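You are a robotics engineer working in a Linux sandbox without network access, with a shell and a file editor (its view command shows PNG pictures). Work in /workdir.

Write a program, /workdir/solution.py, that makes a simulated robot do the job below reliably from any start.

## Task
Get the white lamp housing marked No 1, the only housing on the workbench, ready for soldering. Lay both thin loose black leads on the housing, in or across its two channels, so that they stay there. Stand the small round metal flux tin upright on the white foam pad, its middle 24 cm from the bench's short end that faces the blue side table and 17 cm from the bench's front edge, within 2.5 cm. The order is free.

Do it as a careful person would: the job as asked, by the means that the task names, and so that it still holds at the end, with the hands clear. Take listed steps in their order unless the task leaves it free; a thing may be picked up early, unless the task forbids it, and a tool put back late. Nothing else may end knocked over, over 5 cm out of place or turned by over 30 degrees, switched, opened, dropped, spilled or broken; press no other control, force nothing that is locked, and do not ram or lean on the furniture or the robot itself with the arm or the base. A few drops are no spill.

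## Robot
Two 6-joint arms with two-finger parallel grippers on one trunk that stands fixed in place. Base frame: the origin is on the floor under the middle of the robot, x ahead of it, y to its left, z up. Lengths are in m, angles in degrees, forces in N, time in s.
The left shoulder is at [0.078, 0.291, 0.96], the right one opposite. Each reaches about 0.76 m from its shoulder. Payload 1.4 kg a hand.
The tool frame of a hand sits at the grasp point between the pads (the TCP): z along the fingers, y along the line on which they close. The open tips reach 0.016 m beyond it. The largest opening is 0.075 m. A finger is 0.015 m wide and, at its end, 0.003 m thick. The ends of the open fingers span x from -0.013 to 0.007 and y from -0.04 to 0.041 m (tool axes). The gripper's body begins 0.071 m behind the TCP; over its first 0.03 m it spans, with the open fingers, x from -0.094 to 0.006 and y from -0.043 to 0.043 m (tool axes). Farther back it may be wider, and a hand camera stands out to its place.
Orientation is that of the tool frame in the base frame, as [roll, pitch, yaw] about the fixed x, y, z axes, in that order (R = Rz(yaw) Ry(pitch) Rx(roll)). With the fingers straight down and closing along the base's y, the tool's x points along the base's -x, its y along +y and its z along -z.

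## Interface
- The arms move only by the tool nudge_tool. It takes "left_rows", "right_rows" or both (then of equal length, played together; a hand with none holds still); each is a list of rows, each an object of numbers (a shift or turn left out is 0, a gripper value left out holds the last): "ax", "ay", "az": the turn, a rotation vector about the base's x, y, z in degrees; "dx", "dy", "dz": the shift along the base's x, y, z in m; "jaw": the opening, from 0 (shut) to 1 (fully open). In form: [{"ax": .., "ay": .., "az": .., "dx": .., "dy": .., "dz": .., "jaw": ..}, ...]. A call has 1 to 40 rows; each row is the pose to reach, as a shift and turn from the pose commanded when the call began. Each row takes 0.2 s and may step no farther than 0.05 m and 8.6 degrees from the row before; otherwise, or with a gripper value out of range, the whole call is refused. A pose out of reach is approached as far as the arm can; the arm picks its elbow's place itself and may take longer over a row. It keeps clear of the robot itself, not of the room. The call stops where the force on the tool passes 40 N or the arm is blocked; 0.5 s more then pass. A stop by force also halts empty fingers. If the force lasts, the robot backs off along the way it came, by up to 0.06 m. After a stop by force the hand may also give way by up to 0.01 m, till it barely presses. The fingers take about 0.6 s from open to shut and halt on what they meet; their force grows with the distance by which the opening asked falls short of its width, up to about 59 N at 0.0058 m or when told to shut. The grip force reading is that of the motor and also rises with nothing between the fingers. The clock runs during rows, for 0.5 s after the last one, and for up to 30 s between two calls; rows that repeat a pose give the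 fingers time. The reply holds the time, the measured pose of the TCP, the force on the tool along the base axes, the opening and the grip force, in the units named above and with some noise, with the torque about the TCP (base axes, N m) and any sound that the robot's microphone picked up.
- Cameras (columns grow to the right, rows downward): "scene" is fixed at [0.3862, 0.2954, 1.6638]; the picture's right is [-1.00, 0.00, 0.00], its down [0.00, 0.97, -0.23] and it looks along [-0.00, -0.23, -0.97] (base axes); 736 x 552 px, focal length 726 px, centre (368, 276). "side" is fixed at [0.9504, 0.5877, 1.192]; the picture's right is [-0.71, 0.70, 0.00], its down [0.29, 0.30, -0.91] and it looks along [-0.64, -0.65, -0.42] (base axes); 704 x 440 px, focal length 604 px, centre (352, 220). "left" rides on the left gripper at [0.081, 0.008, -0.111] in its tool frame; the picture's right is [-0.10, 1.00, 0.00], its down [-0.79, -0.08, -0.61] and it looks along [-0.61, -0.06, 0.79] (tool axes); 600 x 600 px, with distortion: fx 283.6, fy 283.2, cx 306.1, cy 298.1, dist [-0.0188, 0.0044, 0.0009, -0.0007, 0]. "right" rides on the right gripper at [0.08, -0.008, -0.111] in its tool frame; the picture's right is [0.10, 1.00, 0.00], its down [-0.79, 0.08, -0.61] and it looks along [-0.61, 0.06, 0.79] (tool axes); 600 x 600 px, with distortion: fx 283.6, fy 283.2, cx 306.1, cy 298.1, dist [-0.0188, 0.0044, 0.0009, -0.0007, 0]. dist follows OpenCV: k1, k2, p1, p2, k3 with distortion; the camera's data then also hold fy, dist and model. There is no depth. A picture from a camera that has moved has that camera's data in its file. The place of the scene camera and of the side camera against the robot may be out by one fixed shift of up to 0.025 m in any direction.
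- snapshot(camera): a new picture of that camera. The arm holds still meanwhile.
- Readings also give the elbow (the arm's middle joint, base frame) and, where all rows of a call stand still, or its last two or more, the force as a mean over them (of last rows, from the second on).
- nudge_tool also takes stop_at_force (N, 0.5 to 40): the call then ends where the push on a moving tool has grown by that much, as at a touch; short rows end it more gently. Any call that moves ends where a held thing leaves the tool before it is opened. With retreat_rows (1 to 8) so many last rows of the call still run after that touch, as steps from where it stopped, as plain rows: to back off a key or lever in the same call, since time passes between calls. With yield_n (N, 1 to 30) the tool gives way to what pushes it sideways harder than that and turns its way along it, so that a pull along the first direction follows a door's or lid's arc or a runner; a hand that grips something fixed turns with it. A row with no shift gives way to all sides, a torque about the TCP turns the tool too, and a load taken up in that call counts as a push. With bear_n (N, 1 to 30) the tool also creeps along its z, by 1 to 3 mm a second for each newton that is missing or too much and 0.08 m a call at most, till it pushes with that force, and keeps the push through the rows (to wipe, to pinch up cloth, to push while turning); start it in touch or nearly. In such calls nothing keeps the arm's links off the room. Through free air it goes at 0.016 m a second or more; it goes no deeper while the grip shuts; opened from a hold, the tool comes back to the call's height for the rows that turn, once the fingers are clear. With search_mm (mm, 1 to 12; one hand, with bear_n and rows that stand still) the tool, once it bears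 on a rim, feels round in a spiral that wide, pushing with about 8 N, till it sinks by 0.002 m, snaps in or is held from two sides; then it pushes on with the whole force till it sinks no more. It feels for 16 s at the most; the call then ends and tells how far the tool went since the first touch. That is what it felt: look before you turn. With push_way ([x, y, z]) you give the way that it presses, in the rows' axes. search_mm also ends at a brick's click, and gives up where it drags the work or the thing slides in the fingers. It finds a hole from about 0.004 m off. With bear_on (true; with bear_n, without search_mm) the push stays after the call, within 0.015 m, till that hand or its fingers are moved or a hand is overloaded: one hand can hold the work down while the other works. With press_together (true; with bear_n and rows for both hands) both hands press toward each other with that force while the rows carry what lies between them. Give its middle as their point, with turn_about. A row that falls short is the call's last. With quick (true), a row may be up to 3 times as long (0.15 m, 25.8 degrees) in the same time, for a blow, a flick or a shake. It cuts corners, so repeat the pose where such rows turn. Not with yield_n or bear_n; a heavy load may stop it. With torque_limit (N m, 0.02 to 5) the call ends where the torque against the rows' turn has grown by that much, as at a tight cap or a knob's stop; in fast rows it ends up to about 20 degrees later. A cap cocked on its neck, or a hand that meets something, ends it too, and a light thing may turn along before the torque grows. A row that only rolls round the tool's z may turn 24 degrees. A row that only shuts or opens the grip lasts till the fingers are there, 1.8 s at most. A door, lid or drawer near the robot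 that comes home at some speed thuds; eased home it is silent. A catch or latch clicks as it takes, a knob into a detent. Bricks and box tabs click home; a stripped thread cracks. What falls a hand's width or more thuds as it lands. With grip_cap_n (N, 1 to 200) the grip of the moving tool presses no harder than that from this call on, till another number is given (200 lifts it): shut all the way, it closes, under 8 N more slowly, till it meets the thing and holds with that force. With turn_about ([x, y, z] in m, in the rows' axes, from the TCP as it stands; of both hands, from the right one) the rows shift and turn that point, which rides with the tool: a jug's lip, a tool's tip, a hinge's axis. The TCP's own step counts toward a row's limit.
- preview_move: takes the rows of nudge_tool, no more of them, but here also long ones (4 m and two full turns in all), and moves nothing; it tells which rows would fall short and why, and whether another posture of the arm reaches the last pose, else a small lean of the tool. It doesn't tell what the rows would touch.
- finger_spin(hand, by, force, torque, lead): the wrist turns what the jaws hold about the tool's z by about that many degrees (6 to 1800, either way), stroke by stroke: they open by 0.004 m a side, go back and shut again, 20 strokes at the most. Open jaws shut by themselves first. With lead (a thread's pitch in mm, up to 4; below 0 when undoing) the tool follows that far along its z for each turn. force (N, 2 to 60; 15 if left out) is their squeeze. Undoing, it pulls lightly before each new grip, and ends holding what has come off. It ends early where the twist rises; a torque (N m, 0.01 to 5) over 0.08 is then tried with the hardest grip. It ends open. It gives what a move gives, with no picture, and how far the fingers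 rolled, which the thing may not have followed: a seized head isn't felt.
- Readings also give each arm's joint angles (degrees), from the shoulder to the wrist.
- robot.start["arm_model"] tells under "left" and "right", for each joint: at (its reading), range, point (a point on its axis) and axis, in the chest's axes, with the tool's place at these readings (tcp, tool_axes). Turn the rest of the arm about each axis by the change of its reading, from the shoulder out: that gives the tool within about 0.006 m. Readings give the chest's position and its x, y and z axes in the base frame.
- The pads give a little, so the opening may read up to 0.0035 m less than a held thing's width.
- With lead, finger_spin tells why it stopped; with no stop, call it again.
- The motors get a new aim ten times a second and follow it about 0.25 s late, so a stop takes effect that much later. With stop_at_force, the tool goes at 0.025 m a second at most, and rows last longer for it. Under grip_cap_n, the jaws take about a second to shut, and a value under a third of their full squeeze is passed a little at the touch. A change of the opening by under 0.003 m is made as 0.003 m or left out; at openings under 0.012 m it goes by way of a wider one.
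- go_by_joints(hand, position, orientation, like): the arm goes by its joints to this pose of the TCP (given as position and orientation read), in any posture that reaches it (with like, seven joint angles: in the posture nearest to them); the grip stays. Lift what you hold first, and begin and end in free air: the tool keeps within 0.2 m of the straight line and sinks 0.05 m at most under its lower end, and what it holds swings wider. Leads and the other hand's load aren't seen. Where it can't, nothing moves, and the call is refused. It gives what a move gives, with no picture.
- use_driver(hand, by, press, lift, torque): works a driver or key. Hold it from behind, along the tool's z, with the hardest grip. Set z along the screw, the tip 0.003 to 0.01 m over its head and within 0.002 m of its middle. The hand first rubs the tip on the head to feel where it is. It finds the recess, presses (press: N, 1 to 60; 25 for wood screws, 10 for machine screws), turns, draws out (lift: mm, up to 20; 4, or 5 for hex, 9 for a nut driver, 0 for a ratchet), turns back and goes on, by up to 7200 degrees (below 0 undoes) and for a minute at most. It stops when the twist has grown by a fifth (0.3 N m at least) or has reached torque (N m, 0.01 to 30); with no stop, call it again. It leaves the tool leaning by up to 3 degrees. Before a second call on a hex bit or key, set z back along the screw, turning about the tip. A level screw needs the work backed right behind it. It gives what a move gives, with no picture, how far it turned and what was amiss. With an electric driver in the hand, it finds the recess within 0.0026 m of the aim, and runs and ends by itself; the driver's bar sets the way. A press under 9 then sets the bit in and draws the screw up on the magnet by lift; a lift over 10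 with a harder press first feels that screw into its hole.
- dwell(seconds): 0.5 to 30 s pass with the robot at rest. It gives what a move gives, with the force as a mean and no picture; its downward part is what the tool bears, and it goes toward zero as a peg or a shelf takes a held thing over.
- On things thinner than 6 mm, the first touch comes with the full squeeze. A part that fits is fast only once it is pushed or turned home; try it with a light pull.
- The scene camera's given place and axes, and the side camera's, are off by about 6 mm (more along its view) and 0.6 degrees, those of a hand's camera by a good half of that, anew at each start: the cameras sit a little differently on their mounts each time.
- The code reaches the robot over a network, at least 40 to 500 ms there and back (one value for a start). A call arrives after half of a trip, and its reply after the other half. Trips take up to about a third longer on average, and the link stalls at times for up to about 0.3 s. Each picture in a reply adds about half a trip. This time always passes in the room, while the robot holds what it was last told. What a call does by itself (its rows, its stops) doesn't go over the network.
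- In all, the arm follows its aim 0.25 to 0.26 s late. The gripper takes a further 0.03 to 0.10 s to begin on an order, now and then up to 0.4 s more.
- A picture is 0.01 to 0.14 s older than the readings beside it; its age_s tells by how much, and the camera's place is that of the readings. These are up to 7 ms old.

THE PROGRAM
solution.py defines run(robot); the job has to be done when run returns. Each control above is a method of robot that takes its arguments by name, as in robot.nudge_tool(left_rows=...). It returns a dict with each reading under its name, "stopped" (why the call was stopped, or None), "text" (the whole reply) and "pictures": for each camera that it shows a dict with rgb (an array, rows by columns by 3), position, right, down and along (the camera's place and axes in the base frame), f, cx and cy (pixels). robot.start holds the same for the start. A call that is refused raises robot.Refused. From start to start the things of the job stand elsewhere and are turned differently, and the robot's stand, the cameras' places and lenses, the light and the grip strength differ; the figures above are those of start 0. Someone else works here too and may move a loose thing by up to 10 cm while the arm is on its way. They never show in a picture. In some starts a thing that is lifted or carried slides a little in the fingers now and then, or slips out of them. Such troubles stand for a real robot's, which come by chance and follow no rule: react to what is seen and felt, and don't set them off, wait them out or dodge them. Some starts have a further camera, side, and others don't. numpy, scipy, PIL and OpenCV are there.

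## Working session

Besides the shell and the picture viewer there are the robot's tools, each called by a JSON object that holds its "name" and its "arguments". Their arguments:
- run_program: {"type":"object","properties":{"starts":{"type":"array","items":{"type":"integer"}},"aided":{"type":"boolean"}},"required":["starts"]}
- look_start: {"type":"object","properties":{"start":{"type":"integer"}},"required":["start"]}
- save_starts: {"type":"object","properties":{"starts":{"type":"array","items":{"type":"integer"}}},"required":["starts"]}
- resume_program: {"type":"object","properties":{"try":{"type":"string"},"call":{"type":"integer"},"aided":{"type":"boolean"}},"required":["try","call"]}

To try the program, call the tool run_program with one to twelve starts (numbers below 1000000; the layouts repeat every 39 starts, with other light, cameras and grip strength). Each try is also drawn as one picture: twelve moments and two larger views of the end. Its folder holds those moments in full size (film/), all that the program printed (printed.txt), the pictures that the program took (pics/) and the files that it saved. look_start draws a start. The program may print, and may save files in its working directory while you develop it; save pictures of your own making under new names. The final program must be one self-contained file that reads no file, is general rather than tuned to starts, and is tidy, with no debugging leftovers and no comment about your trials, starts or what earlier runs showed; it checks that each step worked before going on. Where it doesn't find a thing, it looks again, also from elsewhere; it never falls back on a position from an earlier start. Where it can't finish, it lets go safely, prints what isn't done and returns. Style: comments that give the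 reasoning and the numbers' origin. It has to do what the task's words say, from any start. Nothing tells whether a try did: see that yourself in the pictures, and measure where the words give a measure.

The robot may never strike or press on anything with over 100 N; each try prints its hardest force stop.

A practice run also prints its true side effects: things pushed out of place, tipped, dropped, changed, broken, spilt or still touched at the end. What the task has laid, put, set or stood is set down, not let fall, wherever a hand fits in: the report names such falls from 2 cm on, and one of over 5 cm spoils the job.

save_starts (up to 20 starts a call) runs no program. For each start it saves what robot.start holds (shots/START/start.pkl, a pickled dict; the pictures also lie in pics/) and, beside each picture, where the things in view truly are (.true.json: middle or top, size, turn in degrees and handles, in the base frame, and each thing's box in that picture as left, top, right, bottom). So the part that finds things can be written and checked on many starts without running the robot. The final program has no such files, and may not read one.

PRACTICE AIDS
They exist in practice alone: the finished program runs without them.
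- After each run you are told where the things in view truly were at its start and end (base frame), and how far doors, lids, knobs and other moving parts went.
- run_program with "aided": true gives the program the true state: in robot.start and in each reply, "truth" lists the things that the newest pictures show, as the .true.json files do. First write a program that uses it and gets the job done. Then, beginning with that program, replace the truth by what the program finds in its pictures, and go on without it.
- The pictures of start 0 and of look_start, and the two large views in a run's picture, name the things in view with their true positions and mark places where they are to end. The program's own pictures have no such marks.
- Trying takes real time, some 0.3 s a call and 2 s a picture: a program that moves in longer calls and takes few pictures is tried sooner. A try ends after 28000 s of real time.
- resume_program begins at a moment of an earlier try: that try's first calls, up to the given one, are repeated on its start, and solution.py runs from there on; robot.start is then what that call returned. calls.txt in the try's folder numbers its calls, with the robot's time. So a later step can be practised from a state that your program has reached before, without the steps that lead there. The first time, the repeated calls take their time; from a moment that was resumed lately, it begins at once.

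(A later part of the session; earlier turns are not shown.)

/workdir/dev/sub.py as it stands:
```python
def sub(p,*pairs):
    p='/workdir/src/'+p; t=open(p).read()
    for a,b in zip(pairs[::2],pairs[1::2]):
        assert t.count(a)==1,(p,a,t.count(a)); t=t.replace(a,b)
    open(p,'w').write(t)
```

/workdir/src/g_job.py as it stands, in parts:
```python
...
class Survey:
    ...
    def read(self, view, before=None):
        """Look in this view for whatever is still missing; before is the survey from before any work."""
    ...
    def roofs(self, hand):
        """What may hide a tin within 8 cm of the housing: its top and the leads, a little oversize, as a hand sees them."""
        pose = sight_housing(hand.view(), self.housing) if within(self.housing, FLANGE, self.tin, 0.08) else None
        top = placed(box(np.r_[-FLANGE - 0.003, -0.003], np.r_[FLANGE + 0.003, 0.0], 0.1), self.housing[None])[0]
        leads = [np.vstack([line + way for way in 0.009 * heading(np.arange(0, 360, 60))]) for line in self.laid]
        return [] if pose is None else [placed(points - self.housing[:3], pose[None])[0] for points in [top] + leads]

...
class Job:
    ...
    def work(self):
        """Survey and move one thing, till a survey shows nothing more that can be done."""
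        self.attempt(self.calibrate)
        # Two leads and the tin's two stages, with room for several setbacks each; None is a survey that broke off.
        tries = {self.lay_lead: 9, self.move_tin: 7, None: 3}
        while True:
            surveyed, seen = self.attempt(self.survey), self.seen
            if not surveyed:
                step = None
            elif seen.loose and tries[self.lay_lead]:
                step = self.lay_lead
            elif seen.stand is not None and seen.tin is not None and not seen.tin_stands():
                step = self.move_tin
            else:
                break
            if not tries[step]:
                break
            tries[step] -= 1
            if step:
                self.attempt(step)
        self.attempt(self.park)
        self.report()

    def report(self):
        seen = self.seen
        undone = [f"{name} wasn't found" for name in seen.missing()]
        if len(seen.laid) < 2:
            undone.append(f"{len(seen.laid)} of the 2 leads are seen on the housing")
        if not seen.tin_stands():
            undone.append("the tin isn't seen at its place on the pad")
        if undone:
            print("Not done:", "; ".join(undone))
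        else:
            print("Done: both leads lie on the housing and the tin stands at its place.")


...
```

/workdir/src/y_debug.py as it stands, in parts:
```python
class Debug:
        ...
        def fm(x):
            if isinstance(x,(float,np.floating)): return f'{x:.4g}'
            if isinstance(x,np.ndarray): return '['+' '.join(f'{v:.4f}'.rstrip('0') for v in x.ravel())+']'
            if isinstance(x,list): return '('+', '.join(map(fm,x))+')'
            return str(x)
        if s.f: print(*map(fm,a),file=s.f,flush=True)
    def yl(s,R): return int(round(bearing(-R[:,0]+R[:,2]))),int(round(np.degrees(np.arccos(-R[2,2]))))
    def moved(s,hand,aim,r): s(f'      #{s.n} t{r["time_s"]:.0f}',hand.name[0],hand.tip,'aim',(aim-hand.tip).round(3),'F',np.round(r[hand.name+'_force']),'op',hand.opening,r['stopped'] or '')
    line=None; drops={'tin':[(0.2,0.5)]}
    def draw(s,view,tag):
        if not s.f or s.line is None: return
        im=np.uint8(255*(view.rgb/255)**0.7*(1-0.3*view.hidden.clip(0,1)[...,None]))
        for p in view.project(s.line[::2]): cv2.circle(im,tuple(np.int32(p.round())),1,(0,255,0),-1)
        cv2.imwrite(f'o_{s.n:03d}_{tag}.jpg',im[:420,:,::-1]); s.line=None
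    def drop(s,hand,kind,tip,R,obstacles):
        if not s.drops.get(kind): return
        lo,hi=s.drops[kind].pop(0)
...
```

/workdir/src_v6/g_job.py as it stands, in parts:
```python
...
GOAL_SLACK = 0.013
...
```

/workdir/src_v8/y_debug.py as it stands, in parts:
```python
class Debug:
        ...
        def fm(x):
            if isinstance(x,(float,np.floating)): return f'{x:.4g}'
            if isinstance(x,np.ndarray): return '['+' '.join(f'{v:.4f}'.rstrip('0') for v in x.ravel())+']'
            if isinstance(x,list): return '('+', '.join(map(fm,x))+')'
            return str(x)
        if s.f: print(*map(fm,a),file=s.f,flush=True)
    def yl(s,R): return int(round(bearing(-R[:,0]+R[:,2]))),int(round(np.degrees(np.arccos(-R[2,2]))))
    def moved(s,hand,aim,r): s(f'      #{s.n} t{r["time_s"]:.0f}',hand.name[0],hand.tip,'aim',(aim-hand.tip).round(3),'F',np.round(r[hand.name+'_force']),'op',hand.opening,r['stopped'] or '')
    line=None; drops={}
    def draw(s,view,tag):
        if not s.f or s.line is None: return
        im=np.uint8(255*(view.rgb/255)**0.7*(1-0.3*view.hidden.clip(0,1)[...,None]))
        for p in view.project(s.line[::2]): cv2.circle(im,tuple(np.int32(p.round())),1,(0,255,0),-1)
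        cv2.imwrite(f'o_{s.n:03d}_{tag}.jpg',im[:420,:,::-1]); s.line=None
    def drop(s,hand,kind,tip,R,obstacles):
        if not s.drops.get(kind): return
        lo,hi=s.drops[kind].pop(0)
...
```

```bash
cd /workdir/dev; cp -r ../src ../src_v9; cat > _f.py <<'E'
from sub import sub
sub('g_job.py',
'''"""What may hide a tin within 8 cm of the housing: its top and the leads, a little oversize, as a hand sees them."""''',
'''"""What may hide a tin within 8 cm of the housing from a hand: that top and its leads, a little oversize."""''',
"self.move_tin: 7,", "self.move_tin: 9,",
'''undone.append("the tin isn't seen at its place on the pad")''',
'''undone.append(f"the tin isn't seen within {1000 * GOAL_SLACK:.0f} mm of its place on the pad")''')
sub('y_debug.py', "drops={'tin':[(0.2,0.5)]}", "drops={}")
E
python3 _f.py && cd .. && python3 dev/build.py final && awk 'length>120' solution.py; grep -nE 'open\(|#D|#F|\bD\(|\bD\.|truth|pickle|import os' solution.py; wc -l solution.py; md5sum solution.py; python3 -m pyflakes solution.py 2>&1 | head; python3 -c "import ast;ast.parse(open('solution.py').read());print('ok')"; diff /tmp/final_030.py solution.py
```

```text
1593 lines
1593 solution.py
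d831797d2a0c6ed1a042d0b53a011821  solution.py
python3.13: No module named pyflakes
ok
345c345,348
<     """The housing's pose as another camera sees it; None if it is gone, or turned by twice what a hand is out."""
---
>     """The housing's pose as another camera sees it, with the yaw counted from the surveyed one.
> 
>     None if it is gone, or turned by twice what a hand is out.
>     """
347c350,353
<     return None if pose is None or abs((pose[3] - surveyed[3] + 90) % 180 - 90) > 12 else pose
---
>     if pose is None:
>         return None
>     pose[3] = (pose[3] - surveyed[3] + 90) % 180 - 90
>     return pose if abs(pose[3]) < 12 else None
518a525,527
> FAIR_FIT = 0.55  # a fit counts if over half of the tin's edges show
> 
> 
547c556
<     shade = view.shade()
---
>     shade = np.where(view.hidden > 0, np.nan, view.shade())
557c566,568
<         return np.tanh(3 * np.hstack(terms)).mean(1) - wary * np.tanh(3 * rough).mean(1) - 0.04 * unlikely
---
>         # What is hidden speaks neither for a pose nor against it, so it gets the marks of a fit that just counts.
>         edges = np.nan_to_num(np.tanh(3 * np.hstack(terms)), nan=FAIR_FIT).mean(1)
>         return edges - wary * np.nan_to_num(np.tanh(3 * rough), nan=0.15).mean(1) - 0.04 * unlikely
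1068c1079
< def tin_plan(hand, rim, spots, obstacles):
---
> def tin_plan(hand, rim, spots, housing, obstacles):
1076c1087,1091
<     cost = pose_cost(hand, wall_point(rim, Rs, side[:, None]), Rs, points, obstacles, ((lean - 20) / 25) ** 2)
---
>     tips = wall_point(rim, Rs, side[:, None])
>     # The housing's top should hide as little of the rim as can be from the camera's last look.
>     eyes, ring = (tips + 0.024 * UP + Rs @ (CAMERA - TIP))[:, None], rim + TIN_RADIUS * heading(np.arange(0, 360, 15))
>     hidden = within(housing, FLANGE, ring + (eyes - ring) * (HOUSING_Z - rim[2]) / (eyes[..., 2:] - rim[2])).mean(1)
>     cost = pose_cost(hand, tips, Rs, points, obstacles, ((lean - 20) / 25) ** 2 + 10 * hidden)
1090a1106,1121
> def way_clear(hand, rim, R, seen, obstacles):
>     """The level shift that draws the pinched tin from under the flange and the leads' ends; zero if it is clear.
> 
>     The best is short and leaves room for the hand.
>     """
>     snags = seen.snags(None)
>     length, veer = options(np.arange(0, 0.081, 0.005), range(0, 360, 15))
>     ways = length[:, None] * heading(veer)
>     clear = cKDTree(snags[snags[:, 2] > rim[2], :2]).query((rim + ways)[:, :2])[0] > TIN_RADIUS
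>     if clear[0]:
>         return ways[0]
>     cost = pose_cost(hand, hand.tip + ways + 0.018 * UP, np.tile(R, (len(ways), 1, 1)), hand_points(0.004), obstacles,
>                      np.where(clear, (length / 0.02) ** 2, np.inf))
>     return ways[cost.argmin()]
> 
> 
1251c1282,1283
<         return (PLATE_Z if self.on_plate(xy) else PAD_Z) + TIN_HEIGHT
---
>         """A tin that reaches a centimetre onto the plate is lifted by it."""
>         return (PLATE_Z if self.on_plate(xy, TIN_RADIUS - 0.01) else PAD_Z) + TIN_HEIGHT
1280a1313,1319
>     def roofs(self, hand):
>         """What may hide a tin within 8 cm of the housing from a hand: that top and its leads, a little oversize."""
>         pose = sight_housing(hand.view(), self.housing) if within(self.housing, FLANGE, self.tin, 0.08) else None
>         top = placed(box(np.r_[-FLANGE - 0.003, -0.003], np.r_[FLANGE + 0.003, 0.0], 0.1), self.housing[None])[0]
>         leads = [np.vstack([line + way for way in 0.009 * heading(np.arange(0, 360, 60))]) for line in self.laid]
>         return [] if pose is None else [placed(points - self.housing[:3], pose[None])[0] for points in [top] + leads]
> 
1444c1483
<             plans = [(*tin_plan(hand, rim, choices, obstacles), hand) for hand in self.hands]
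---
>             plans = [(*tin_plan(hand, rim, choices, self.seen.housing, obstacles), hand) for hand in self.hands]
1460c1499
<         pose = None
---
>         pose, roofs = None, self.seen.roofs(hand)
1462a1502
>             view.hidden += sum(view.outline(roof) for roof in roofs)
1467c1507
<             if value < 0.55 or np.linalg.norm(pose[:3] - rim) > 4 * spread:  # over half of its edges have to show
---
>             if value < FAIR_FIT or np.linalg.norm(pose[:3] - rim) > 4 * spread:
1475c1515,1519
<         # Up till it clears the cable, then back as well, out from under the bracket.
---
>         # Up till it clears the cable, then back as well, out from under the bracket. The flange is lower than that.
>         way = way_clear(hand, self.seen.tin, R, self.seen, obstacles)
>         if way.any():
>             hand.move(hand.tip + 0.011 * UP, pace=0.008)
>             hand.move(hand.tip + way, pace=0.008)
1516c1560
<         tries = {self.lay_lead: 9, self.move_tin: 7, None: 3}
---
>         tries = {self.lay_lead: 9, self.move_tin: 9, None: 3}
1541c1585
<             undone.append("the tin isn't seen at its place on the pad")
---
>             undone.append(f"the tin isn't seen within {1000 * GOAL_SLACK:.0f} mm of its place on the pad")
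```

```bash
cd /workdir; cat src/b_see.py src/d_tin.py src/e_arm.py | grep -v '#D$'
```

```text
# ---------------------------------------------------------------------------------------------------------------------
# Finding the bench, the housing, and the soldering iron's stand and cable
# ---------------------------------------------------------------------------------------------------------------------

def find_bench(view):
    """The front corner at the short end, and the directions from it inward and along the front edge; or None."""
    chart = Chart(view, BENCH_Z)
    tone = cv2.GaussianBlur(chart.tone(chart.matt), (0, 0), 1.0)
    brown = np.where(chart.seen & (tone[..., 1] < -0.35), tone[..., 0] - tone[..., 2], np.nan)
    middle = WORK_AREA.mean(0)
    depth, run = np.arange(-0.33, 0.0, 0.001), np.arange(-0.46, 0.46, 0.002)

    def strip(angle):
        """How much browner each place is than those 9 mm before and behind it, on a grid turned by angle."""
        grid = middle + depth[:, None, None] * heading(angle)[:2] + run[:, None] * heading(angle + 90)[:2]
        band = chart.at(brown, grid)
        ridge = band - np.maximum(np.roll(band, 9, 0), np.roll(band, -9, 0))
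        return np.clip(np.nan_to_num(ridge), 0, 0.25) / 0.25, grid

    # The front edge has a brown lip, 9 mm wide: the longest straight brown strip in the nearer half of the area.
    angle = max(np.arange(-15.0, 15.1, 1.0), key=lambda a: strip(a)[0].sum(1).max())
    angle = max(angle + np.arange(-0.75, 0.8, 0.25), key=lambda a: strip(a)[0].sum(1).max())
    ridge, grid = strip(angle)
    row = ndimage.gaussian_filter1d(ridge.sum(1), 2).argmax()
    if ridge[row].sum() * 0.002 < 0.10:
        return None

    # The blue table is on the robot's left, so the short end is sought to the left of the pad, within 14 cm of the lip.
    inward, along = heading(angle)[:2], heading(angle + 90)[:2]
    band = grid[row] + np.arange(0.008, 0.14, 0.002)[:, None, None] * inward
    colour = chart.at(tone, band)
    plain = chart.at(chart.seen, band) > 0.99
    pad = ndimage.binary_opening(plain & (colour[..., 1] > -0.3), np.ones((15, 40)))
    if not pad.any():
        return None
    pad = ndimage.binary_dilation(pad, iterations=3)
    plain &= ~pad
    glint = chart.at(cv2.blur(np.float32(chart.tone(chart.rgb)[..., 1] - tone[..., 1] > 0.3), (2, 2)), band)

    def step(values, width):
        """What each place along the edge has just before it, less what it has just after."""
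        kernel = np.r_[np.ones(width), 0, -np.ones(width)] / width
        return ndimage.correlate1d(values, kernel, axis=min(1, values.ndim - 1))

    # Bench and floor may be much alike in colour, so three cues of up to 1 each are added: the colour changes, the
    # glints cease, the lip ends. One clear cue, or two weak ones, will do.
    usable = ndimage.minimum_filter1d(plain, 7, axis=1)
    count = usable.sum(0) + 10
    change = np.linalg.norm(step(np.stack([colour[..., 1], 4 * (colour[..., 0] - colour[..., 1]),
                                           4 * (colour[..., 2] - colour[..., 1])], -1), 3), axis=-1)
    cues = np.array([(np.minimum(change / 0.3, 1) * usable).sum(0) / count,
                     np.clip(step((glint * plain).sum(0) / (plain.sum(0) + 10), 8) / 0.1, 0, 1),
                     np.clip(step(ridge[row - 2:row + 3].max(0), 12) / 0.7, 0, 1)])
    pad_end = np.flatnonzero(pad.any(0))[-1]
    total = cues.sum(0) * (run > run[pad_end] - 0.01) * (usable.sum(0) > 8)
    column = total.argmax()
    if total[column] < 0.8:
        return None
    return grid[row, column] - 0.0045 * inward, inward, -along  # the edge is half a lip before the lip's middle


def on_bench(bench, points, margin):
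    """Which points lie at least margin inside the front edge and the short end."""
    corner, inward, along = bench
    return ((points[..., :2] - corner) @ inward > margin) & ((points[..., :2] - corner) @ along > margin)


def housing_pattern(a, b):
    """Log brightness of the housing's top at a along it and b across: 0 white, -1 a channel, nan beside it."""
    local = np.abs(np.stack([a, np.abs(b) - CHANNEL_OFFSET], -1))
    value = np.where((local < GASKET + 0.001).all(-1), -1.0, 0.0)
    return np.where((np.abs(a) < FLANGE[0]) & (np.abs(b) < FLANGE[1]), value, np.nan)


def find_housing(view, area=WORK_AREA, expected=None):
    """The pose of the housing's top, with the yaw of its long side; or None.

    As its size is known, the fit gives its distance too, and in a hand's view the camera's error of tilt.
    """
    # A first guess from matching the pattern of two dark channels in a white top, at every turn.
    chart = Chart(view, HOUSING_Z, area, 0.002)
    tone = np.clip(chart.tone(chart.rgb)[..., 1], -0.8, -0.2) + 0.5
    tone = np.where(chart.seen, tone, 0).astype(np.float32)
    u, v = np.meshgrid(*[np.arange(-44, 45) * chart.pitch] * 2, indexing="ij")  # out to the top's corners
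    best = (-1.0,)
    for yaw in range(0, 180, 5):
        c, s = heading(yaw)[:2]
        pattern = housing_pattern(u * c + v * s, v * c - u * s)
        kernel = np.nan_to_num(pattern - np.nanmean(pattern))
        match = cv2.filter2D(tone, -1, kernel / np.abs(kernel).sum(), borderType=cv2.BORDER_CONSTANT)
        best = max(best, (match.max(), yaw, match.argmax()))
    guesses = [np.r_[chart.xy.reshape(-1, 2)[best[2]], HOUSING_Z, best[1], 0, 0], expected]

    def frame(half, grow, offsets=(CHANNEL_OFFSET, -CHANNEL_OFFSET)):
        """Points on the sides of rectangles grown by grow, one at each offset from the centre line."""
        t, one = np.linspace(-0.8, 0.8, 9), np.ones(9)
        side = np.vstack([np.c_[t * half[0], one * (half[1] + grow)], np.c_[one * (half[0] + grow), t * half[1]]])
        return at_height(np.vstack([sign * side + [0, offset] for offset in offsets for sign in (1, -1)]), 0.0)

    def fit(pairs, blur, start, spread):
        """The pose that puts the first points of the pairs on lighter pixels than the second."""
        light, dark = (np.vstack(points) for points in zip(*pairs))
        shade = view.shade(blur)

        def score(poses):
            a, b = (lookup(shade, view.project(placed(points, poses))) for points in (light, dark))
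            return np.tanh(2 * (a - b)).mean(1)  # capped, so that a lead or finger in the way weighs little

        return climb(score, start, spread, size=200)

    # Broad edges draw the guess in: top against channel, top against bench. The gasket then fixes it to the
    # millimetre: white outside it, a white rim 2 mm inside it, and the dark channel within that.
    broad = [(frame(GASKET, 0.004), frame(GASKET, -0.006)), (frame(FLANGE, -0.002, [0]), frame(FLANGE, 0.002, [0]))]
    fine = [(frame(GASKET, 0.003), frame(GASKET, 0)), (frame(GASKET, -0.0022), frame(GASKET, 0)),
            (frame(GASKET, -0.0022), frame(GASKET, -0.005))]
    spread = np.array([0.004, 0.004, 0.012, 2.0, view.wobble, view.wobble])
    rough = [fit(broad, 2.0, guess, spread)[0] for guess in guesses if guess is not None]
    pose, value = max((fit(broad + fine, 0.6, pose, spread * [0.4, 0.4, 0.7, 0.5, 0.5, 0.5]) for pose in rough),
                      key=lambda found: found[1])
    return pose if value > 0.3 else None  # chance gives about 0, a perfect fit 1


def sight_housing(view, surveyed):
    """The housing's pose as another camera sees it, with the yaw counted from the surveyed one.

    None if it is gone, or turned by twice what a hand is out.
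    """
    pose = find_housing(view, [surveyed[:2] - 0.16, surveyed[:2] + 0.16], surveyed)
    if pose is None:
        return None
    pose[3] = (pose[3] - surveyed[3] + 90) % 180 - 90
    return pose if abs(pose[3]) < 12 else None


def find_stand(view, bench):
    """The soldering stand's pose, from its dark, warm-coloured plate and the iron's cream handle; or None."""
    chart = Chart(view, PLATE_Z, pitch=0.002)
    tone = chart.tone(cv2.GaussianBlur(view.rgb, (0, 0), 1.0))
    warm = tone[..., 0] - tone[..., 2]
    dark = np.float32((warm > 0.0) & (tone[..., 1] < -0.8) | (tone[..., 1] < -1.4)) * (1 - view.hidden)
    cream = np.float32((warm > 0.1) & (warm < 0.55) & (tone[..., 1] > -0.6))
    # Dark inside the plate's edge and not outside it; the iron's sleeve and handle tell which way round it is.
    corners = np.array([[1, 1], [1, -1], [-1, -1], [-1, 1], [1, 1]])
    parts = [(1.0, dark, at_height(polyline(corners * (PLATE - 0.005), 0.01), PLATE_Z)),
             (-1.0, dark, at_height(polyline(corners * (PLATE + 0.006), 0.01), PLATE_Z)),
             (0.4, dark, polyline(STAND_RODS[3][1])),
             (0.4, cream, polyline([(-0.04, -0.085, 0.868), (-0.09, -0.102, 0.875)]))]
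    # The search begins at the darkest 10 cm square that is well on the bench and within 8 cm of something white.
    mass = cv2.blur(lookup(dark, view.project(at_height(chart.xy, PLATE_Z))), (50, 50))
    near_white = cv2.dilate(np.float32(chart.tone(chart.matt)[..., 1] > -0.3), chart.disc(0.08))
    mass *= on_bench(bench, chart.xy, 0.08) * near_white

    def score(rows):
        poses = np.c_[rows[:, :2], 0 * rows[:, 2], rows[:, 2], 0 * rows[:, :2]]
        return sum(weight * lookup(image, view.project(placed(points, poses))).mean(1)
                   for weight, image, points in parts)

    middle = chart.xy.reshape(-1, 2)[mass.argmax()]
    pose, value = max((climb(score, np.r_[middle, yaw], [0.025, 0.025, 25], size=150) for yaw in range(0, 360, 60)),
                      key=lambda found: found[1])
    return np.r_[pose[:2], 0, pose[2], 0, 0] if value > 1.0 else None  # more than the plate alone can score


def find_cable(view):
    """Points of the iron's cable: what is yellow and less than 16 mm wide."""
    chart = Chart(view, LEAD_Z, pitch=0.002)
    tone = chart.tone(chart.rgb)
    yellow = (tone[..., 1] - tone[..., 2] > 0.55) & (tone[..., 0] - tone[..., 1] < 0.3) & (tone[..., 1] > -0.7)
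    broad = cv2.dilate(cv2.erode(np.uint8(yellow), chart.disc(0.008)), chart.disc(0.014))
    return at_height(chart.xy[yellow & chart.seen & (broad == 0)], LEAD_Z)


# ---------------------------------------------------------------------------------------------------------------------
# Finding the tin; its pose is that of the middle of its rim
# ---------------------------------------------------------------------------------------------------------------------

FAIR_FIT = 0.55  # a fit counts if over half of the tin's edges show


def seen_from(view, pose):
    """The camera's place in the tin's own axes."""
    return Rotation.from_euler("xy", pose[4:], degrees=True).inv().apply(view.position - pose[:3])


def fit_tin(view, guess, spread, wary=False):
    """The tin's pose near a guess and how well it fits (up to 1), from the bright rim, the flux's edge and the foot.

    wary also asks for even brightness round each circle, which clutter lacks; it is for a search from afar.
    """
    radial, eye = heading(np.arange(0, 360, 6.0)), seen_from(view, guess)

    def flanks(radius, depth, width):
        """Points on a circle of the tin, and beside it as the camera sees it: inside and outside."""
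        circle = radius * radial - depth * UP
        normal = np.cross(np.cross(UP, radial), eye - circle)
        normal *= width / np.linalg.norm(normal, axis=1, keepdims=True)
        return circle, circle - normal, circle + normal

    # The flux's edge shows only through the opening, and the foot only on the camera's side.
    toward = eye / max(eye[2], 0.001)
    near = radial @ toward > 0.15 * np.linalg.norm(toward[:2]) + 0.05
    lip = flanks(TIN_RADIUS, 0.001, 0.0023)
    flux = flanks(TIN_RADIUS - 0.0033, FLUX_DEPTH, 0.0015)
    open_to_view = np.linalg.norm((flux[1] - flux[1][:, 2:] * toward)[:, :2], axis=1) < TIN_RADIUS - 0.003
    foot = flanks(TIN_RADIUS - 0.002, TIN_HEIGHT, 0.0015)
    groups = [*lip, flux[1][open_to_view], flux[2][open_to_view], foot[1][near], foot[2][near]]
    points, cuts = np.vstack(groups), np.cumsum([len(group) for group in groups])[:-1]
    shade = np.where(view.hidden > 0, np.nan, view.shade())

    def score(poses):
        values = lookup(shade, view.project(placed(points, poses)))
        top, inner, outer, paste, wall, side, ground = np.split(values, cuts, axis=1)
        terms = [np.maximum(top - inner, 0), np.abs(top - outer), paste - wall, 0.6 * np.abs(side - ground)]
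        # Tilts over 5 degrees and heights 2 cm from the guess are more than a hand's reading is likely to be out.
        change = poses - guess
        unlikely = ((np.hypot(change[:, 4], change[:, 5]) - 5).clip(0) / 5) ** 2 + (change[:, 2] / 0.02) ** 2
        rough = np.hstack([np.abs(np.diff(ring, axis=1)) for ring in (top, inner, wall)])
        # What is hidden speaks neither for a pose nor against it, so it gets the marks of a fit that just counts.
        edges = np.nan_to_num(np.tanh(3 * np.hstack(terms)), nan=FAIR_FIT).mean(1)
        return edges - wary * np.nan_to_num(np.tanh(3 * rough), nan=0.15).mean(1) - 0.04 * unlikely

    return climb(score, guess, spread, rounds=18)


def find_tin(view, area, rim_height, least=1.2):
    """The rim's middle: a pale, yellowish disc inside a darker ring that fits the tin's outline; or None.

    Only an upright tin shows its flux. rim_height gives the rim's level at a place. Colour and outline each score
    up to 1, so least asks for both.
    """
    chart = Chart(view, PAD_Z + TIN_HEIGHT, area, 0.002)
    tone = chart.tone(cv2.GaussianBlur(chart.matt, (0, 0), 0.7))
    yellow, light = tone[..., 1] - tone[..., 2], tone[..., 1]
    # Flux is less yellow than the cable and less red than cardboard.
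    flux = np.clip((yellow + 0.03) / 0.15, 0, 1) * (yellow < 0.6) * (tone[..., 0] - light < 0.13) * (light > -1.05)
    flux = cv2.blur(np.float32(flux * chart.seen), (15, 15))
    pale, dark = cv2.blur(light, (4, 4)), cv2.erode(light, chart.disc(0.004))
    ring = [chart.at(pale, chart.xy + 0.018 * way) - chart.at(dark, chart.xy + TIN_RADIUS * way)
            for way in heading(np.arange(0, 360, 22.5))[:, :2]]
    promise = np.mean(np.clip(ring, -0.1, 0.3) / 0.3, axis=0) * np.sqrt(np.maximum(flux, 0))
    found = []
    for _ in range(5):
        middle = chart.xy.reshape(-1, 2)[promise.argmax()]
        if promise.max() > 0.2:
            pose, value = fit_tin(view, np.r_[middle, rim_height(middle), 0, 0, 0], [0.004, 0.004, 0, 0, 0, 0])
            found.append((value + promise.max(), pose[:3]))
        promise[np.linalg.norm(chart.xy - middle, axis=-1) < 0.03] = 0
    value, rim = max(found, key=lambda fit: fit[0], default=(0, None))
    return rim if value > least else None


def sight_tin(view, rim):
    """The tin's pose as a hand's camera sees it near the surveyed place, and how well it fits.

    The tin may stand with one side up on the cable or the plate's edge, so the fit also starts from six tilts.
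    """
    places = [rim, find_tin(view, [rim[:2] - 0.09, rim[:2] + 0.09], lambda xy: rim[2], 0.0)]
    found = []
    for place, tilt in itertools.product(places, [np.zeros(3), *(15 * heading(np.arange(0, 360, 60.0)))]):
        if place is not None:
< truncated lines 263-268 >
...---------------
# The arms
# ---------------------------------------------------------------------------------------------------------------------

# In the tool frame, from the robot's description. Hands are steered by the fingertip: the fingers' edge on the camera's
# side, which is the lowest when they lean.
TIP = np.array([0.006, 0.0, 0.016])
CAMERA = np.array([0.081, 0.0, -0.111])
FULL_OPENING = 0.075
# A finger's taper, measured in the hands' pictures. At each z: its thickness, the x of its back edge, and how far the
# inner face falls away toward that edge.
FINGER_Z = np.array([-0.06, -0.04, -0.016, 0.0, 0.014, 0.016])
FINGER_THICK = np.array([0.030, 0.0205, 0.0099, 0.0058, 0.0036, 0.003])
FINGER_BACK = np.array([-0.094, -0.07, -0.042, -0.024, -0.008, -0.007])
FINGER_RELIEF = np.array([0.009, 0.0066, 0.0033, 0.0015, 0.0006, 0.0005])
# Corners of boxes round the gripper's body, the wrist, the camera's bracket and the camera.
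HAND_BOXES = [((-0.098, -0.045, -0.085), (0.006, 0.045, -0.058)), ((-0.098, -0.03, -0.19), (-0.014, 0.03, -0.085)),
              ((-0.014, -0.012, -0.116), (0.07, 0.012, -0.106)), ((0.067, -0.022, -0.126), (0.096, 0.022, -0.096))]
# Shut fingers read 0 when empty, and 2 to 5 mm on a lead's sleeve or plug or on the tin's wall.
HELD = (0.0007, 0.0075)
# The measured angle by which friction keeps each joint behind its aim, from the shoulder out.
JOINT_LAG = np.array([0.22, 0.85, 0.5, 0.35, 0.25, 0.27])
ELBOW, WRIST = 2, 3


class Setback(Exception):
    """A step didn't go as planned; the hand withdraws and the bench is surveyed afresh."""


def attitude(yaw, lean):
    """Fingers down, their ends swung by lean toward the heading yaw, closing level across it."""
    return turn(UP, yaw) @ turn([0, 1, 0], -np.asarray(lean, float)) @ np.diag([-1.0, 1.0, -1.0])


def finger_points(opening):
    """Surface points of one finger in the tool frame; the other is its mirror image in y."""
    points = []
    for z in np.linspace(0.016, -0.06, 13):
        thick, back = np.interp(z, FINGER_Z, FINGER_THICK), np.interp(z, FINGER_Z, FINGER_BACK)
        points.append(polyline([(TIP[0], opening / 2, z), (TIP[0], opening / 2 + thick, z),
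                                (back, opening / 2 + thick, z), (back, opening / 2, z)], 0.009))
    return np.unique(np.vstack(points), axis=0)


def hand_points(opening):
    """Surface points of the whole hand, in the tool's axes from the fingertip."""
    finger = finger_points(opening)
    return np.vstack([finger, finger * [1, -1, 1]] + [box(*corners, 0.016) for corners in HAND_BOXES]) - TIP


def descent(J, error):
    """Damped least-squares joint steps in degrees; each row of J is one joint's effect."""
    return np.degrees(np.linalg.solve(J @ J.transpose(0, 2, 1) + 2e-5 * np.eye(6), J @ error[..., None]))[..., 0]


class Chain:
    """Kinematics of one arm up to the fingertip, from the robot's arm model, for many postures q at a time."""

    def __init__(self, start, name):
        model, chest, axes = start["arm_model"][name], np.array(start["chest position"]), np.array(start["chest axes"])
        self.used = np.diff(model["range"])[:, 0] > 0  # one of the seven joints listed has no travel
        self.zero, self.range = np.array(model["at"])[self.used], np.array(model["range"])[self.used]
        self.points = chest + np.array(model["point"])[self.used] @ axes
        self.axes = np.array(model["axis"])[self.used] @ axes
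        self.axes /= np.linalg.norm(self.axes, axis=1, keepdims=True)
        self.R = Rotation.from_matrix((np.array(model["tool_axes"]) @ axes).T).as_matrix()
        self.tip = chest + np.array(model["tcp"]) @ axes + self.R @ TIP

    def forward(self, q, joints=False):
        """The fingertip's places and attitudes; with joints, also a point on each joint's axis and that axis."""
        R, shift, points, axes = np.tile(np.eye(3), (len(q), 1, 1)), np.zeros((len(q), 3)), [], []
        for point, axis, angle in zip(self.points, self.axes, (q - self.zero).T):
            points.append(R @ point + shift)
            axes.append(R @ axis)
            R = R @ turn(axis, angle)
            shift = points[-1] - R @ point
        pose = R @ self.tip + shift, R @ self.R
        return pose + (np.stack(points, 1), np.stack(axes, 1)) if joints else pose

    def limits(self, q, spare):
        """The joints' ranges less spare degrees, and with any spare also less the postures that work badly.

        Within 30 degrees of a straight elbow, the force reckoned from the motors is so far out that it stops calls.
        With the elbow that little bent, the wrist also stalls at about 78 degrees.
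        """
        low, high = self.range[:, 0] + spare + 0 * q, self.range[:, 1] - spare + 0 * q
        if spare:
            low[:, ELBOW] = 24 + 3 * spare
            high[:, WRIST] = np.minimum(high[:, WRIST], 78 - spare + 0.4 * (q[:, ELBOW] - 40).clip(0))
        return low, high

    def solve(self, tips, Rs, seed=None, spare=3.0):
        """Postures for the poses, or as near as the limits allow, and which poses they reach to half a millimetre.

        A turn counts as the shift it makes at 6 cm, so where a pose is out of reach the attitude gives way first.
        """
        tips, Rs = np.reshape(tips, (-1, 3)), np.reshape(Rs, (-1, 3, 3))
        q = np.zeros((len(tips), 6)) + (self.zero * [0, 1, 1, 1, 1, 0] if seed is None else seed)
        q = np.clip(q, *self.limits(q, spare))
        for _ in range(30):
            tip, R, points, axes = self.forward(q, True)
            error = np.hstack([tips - tip, 0.06 * rotvec(Rs @ R.transpose(0, 2, 1))])
            J = np.concatenate([np.cross(axes, tip[:, None] - points), 0.06 * axes], 2)
            step = descent(J, error)
            low, high = self.limits(q, spare)
            held = (q <= low) & (step < 0) | (q >= high) & (step > 0)
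            if held.any():
                step = descent(J * ~held[..., None], error)
            largest = np.abs(step).max(1, keepdims=True)
            q = np.clip(q + step * 25 / np.maximum(largest, 25), low, high)
            if largest.max() < 0.005:
                break
        return q, np.linalg.norm(error, axis=1) < 0.0005

    def line(self, q, tip, R=None, pace=0.02):
        """Postures, pace apart, that take the fingertip from the posture q straight to a pose."""
        (tip0,), (R0,) = self.forward(q[None])
        swing = np.zeros(3) if R is None else rotvec(R @ R0.T)
        count = int(max(np.linalg.norm(tip - tip0) / pace, np.linalg.norm(swing) / 0.1)) + 1
        share = np.linspace(0, 1, count + 1)[1:, None]
        return self.solve(tip0 + share * (tip - tip0), Rotation.from_rotvec(share * swing).as_matrix() @ R0, q)[0]

    def sweep(self, q, goal, pace):
        """Postures evenly between two others; unlike a straight line, they keep within the joints' ranges."""
        tips, Rs = self.forward(np.linspace(q, goal, 9))
        length = np.linalg.norm(np.diff(tips, axis=0), axis=1).sum()
        swing = np.linalg.norm(rotvec(Rs[1:] @ Rs[:-1].transpose(0, 2, 1)), axis=1).sum()
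        return np.linspace(q, goal, int(max(length / pace, swing / 0.11)) + 2)[1:]  # 0.11 rad: a row may turn 0.15


class Hand:
    """One arm with its gripper and camera.

    tip, R and q are where it reads, and aim is the posture last commanded. load holds the points of what it carries,
    as hand_points does, and grasp the attitude in which that was picked up. tried lists the pinches that have failed.
    """

    def __init__(self, robot, name):
        self.robot, self.name, self.chain = robot, name, Chain(robot.start, name)
        self.mount, self.bias = np.zeros(3), np.zeros(3)
        self.load = self.grasp = None
        self.tried = []
        self.note(robot.start)
        self.aim = self.q
        # The arm parks above and outside its shoulder, where it hides nothing of the bench from the scene camera.
        shoulder = self.chain.points[0]
        side = np.sign(shoulder[1])
        self.rest = self.chain.solve(shoulder + [0.16, 0.24 * side, 0.08], attitude(52.0 * side, 0.0))[0][0]

    def note(self, reply):
        """Take in the readings. The arm model is only good to 6 mm, so the posture is fitted to the pose read."""
        self.R = Rotation.from_euler("xyz", reply[self.name + "_orientation"], degrees=True).as_matrix()
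        self.tip = reply[self.name + "_position"] + self.R @ TIP - self.bias
        self.opening = reply[self.name + "_opening"]
        joints = np.array(reply[self.name + "_joint angles"])[self.chain.used]
        self.q = self.chain.solve(self.tip, self.R, joints, 0)[0][0]

    def correct(self, bias):
        """Take an offset out of all positions that the arm reads."""
        self.bias, self.tip = self.bias + bias, self.tip - bias
        self.chain.points, self.chain.tip = self.chain.points - bias, self.chain.tip - bias

    def parked(self):
        return np.abs(self.q - self.rest).max() < 6

    def play(self, rows, aim, jaw=None):
        """Make one call that ends at the posture aim; check that it wasn't stopped and that a load is still held."""
        if jaw is not None:
            rows = [dict(row, jaw=min(jaw / FULL_OPENING, 1.0)) for row in rows]
        try:
            reply = self.robot.nudge_tool(**{self.name + "_rows": rows})
        except self.robot.Refused as why:
            raise Setback(f"a move was refused: {why}") from why
        self.note(reply)
        self.aim = self.q if reply["stopped"] else aim
        if self.load is not None and self.opening < HELD[0]:
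            self.load = None
            raise Setback("the thing slipped from the fingers")
        if reply["stopped"]:
            raise Setback(reply["stopped"])

    def send(self, aims, jaw=None):
        """Play postures as rows: at most 40 a call, under 0.05 m apart, each taken from the pose last commanded."""
        aims = np.vstack([self.chain.sweep(a, b, 0.045) for a, b in zip(np.vstack([self.aim, aims]), aims)])
        for first in range(0, len(aims), 40):
            part = aims[first:first + 40]
            tips, Rs = self.chain.forward(np.vstack([self.aim, part]))
            tcp = tips - Rs @ TIP
            moves = np.hstack([tcp[1:] - tcp[0], np.degrees(rotvec(Rs[1:] @ Rs[0].T))])
            self.play([dict(zip(("dx", "dy", "dz", "ax", "ay", "az"), move)) for move in moves.tolist()], part[-1], jaw)

    def follow(self, path, jaw=None):
        """Move through free air along postures, with each joint's aim ahead by its lag in the way it is turning."""
        aims, ahead = [], self.aim - self.q
        for step, q in zip(np.diff(np.vstack([self.q, path]), axis=0), path):
            ahead = np.where(np.abs(step) > 0.04, JOINT_LAG * np.sign(step), ahead)
            aims.append(q + ahead)
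        self.send(np.array(aims), jaw)
        # Half of what is still missed is put down to sag, which lasts; booked to the aim, the next move takes it out.
        self.aim = self.aim + 0.5 * (self.q - path[-1]).clip(-2, 2)
        if np.linalg.norm(self.tip - self.chain.forward(path[-1:])[0][0]) > 0.035:  # three times the likely sag
            raise Setback("the hand didn't get where it was sent")

    def move(self, tip, R=None, jaw=None, pace=0.02):
        """Go straight to a pose, by pace metres in each row of 0.2 s."""
        self.follow(self.chain.line(self.q, tip, R, pace), jaw)

    def grip(self, opening):
        self.play([{}], self.aim, opening)

    def touch_down(self, floor):
        """Sink in 5 mm steps till two of them together gain under 3.5 mm; False if the level floor comes first.

        Friction drowns a light touch in the force reading. The joints are soft, though, so an aim a centimetre too
        deep only presses gently, and the hand's height shows the touch.
        """
        q, tip, R, heights = self.q, self.tip, self.R, []
        while self.tip[2] > floor and tip[2] > floor - 0.02:
            tip = tip - 0.005 * UP
            goal = self.chain.solve(tip, R, q)[0][0]
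            self.send((goal + JOINT_LAG * np.sign(goal - q))[None])
            q = goal
            heights.append(self.tip[2])
            if len(heights) > 2 and heights[-3] - heights[-1] < 0.0035:
                return True
        return False

    def pinch(self, what, load, R):
        """Shut the fingers on a thing whose points are load, and check by the opening that it is between them."""
        self.grip(0.0)
        if not HELD[0] < self.opening < HELD[1]:
            raise Setback(f"the fingers didn't close on {what}")
        self.load, self.grasp = load, R

    def release(self, opening):
        """Take the push off, so that nothing springs away; then open and rise slowly till the fingers are clear."""
        self.send(self.q[None])
        self.load = None
        self.grip(opening)
        self.move(self.tip + 0.045 * UP, pace=0.012)

    def view(self):
        """A new picture with the hand masked out; the hand may be turned by some 3 degrees from its reading."""
        picture = self.robot.snapshot(camera=self.name)["pictures"][self.name]
        view, finger = View(picture, -self.R @ self.mount - self.bias, 3.0), finger_points(self.opening)
        for points in (finger, finger * [1, -1, 1], box(*HAND_BOXES[0], 0.02) * [1, 1.3, 1], box(*HAND_BOXES[1], 0.02)):
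            view.hidden = np.maximum(view.hidden, view.outline(self.tip + (points - TIP) @ self.R.T))
        return view

    def calibrate(self, shots):
        """Find how far the camera sits from its stated place (some 3.5 mm), by the outline of the open fingers.

        Each shot is a view with the fingertip's pose. The fit seeks contrast across the fingers' edges, 0.7 mm to
        each side; with two shots against different grounds, every edge shows in one of them.
        """
        z, half, edge, inward = np.linspace(0.014, -0.035, 12), FULL_OPENING / 2, [], []
        thick, back, relief = (np.interp(z, FINGER_Z, taper) for taper in (FINGER_THICK, FINGER_BACK, FINGER_RELIEF))
        for side in (-1, 1):  # each finger's outer edge, its inner edge and its end
            edge += [np.c_[0 * z + TIP[0], side * (half + thick), z], np.c_[back, side * (half + relief), z],
                     [(TIP[0], side * (half + 0.0017), 0.0167)] * 3]
            inward += [[(0, -side, 0)] * len(z), [(0, side, 0)] * len(z), [(-0.7, 0, -0.7)] * 3]
        edge, inward = np.vstack(edge) - TIP, 0.0007 * np.vstack(inward)
        shots = [(view, np.log(cv2.GaussianBlur(view.rgb, (0, 0), 1.0) + 10), tip, R) for view, tip, R in shots]

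        def score(shifts):
            total = 0
            for view, colour, tip, R in shots:
                a, b = (lookup(colour, view.project(tip + (edge + way * inward + shifts[:, None]) @ R.T))
                        for way in (1, -1))
                total = total + np.tanh(2 * np.abs(a - b).mean(-1)).mean(1)
            return total

        self.mount = climb(score, np.zeros(3), [0.0035] * 3)[0]
```

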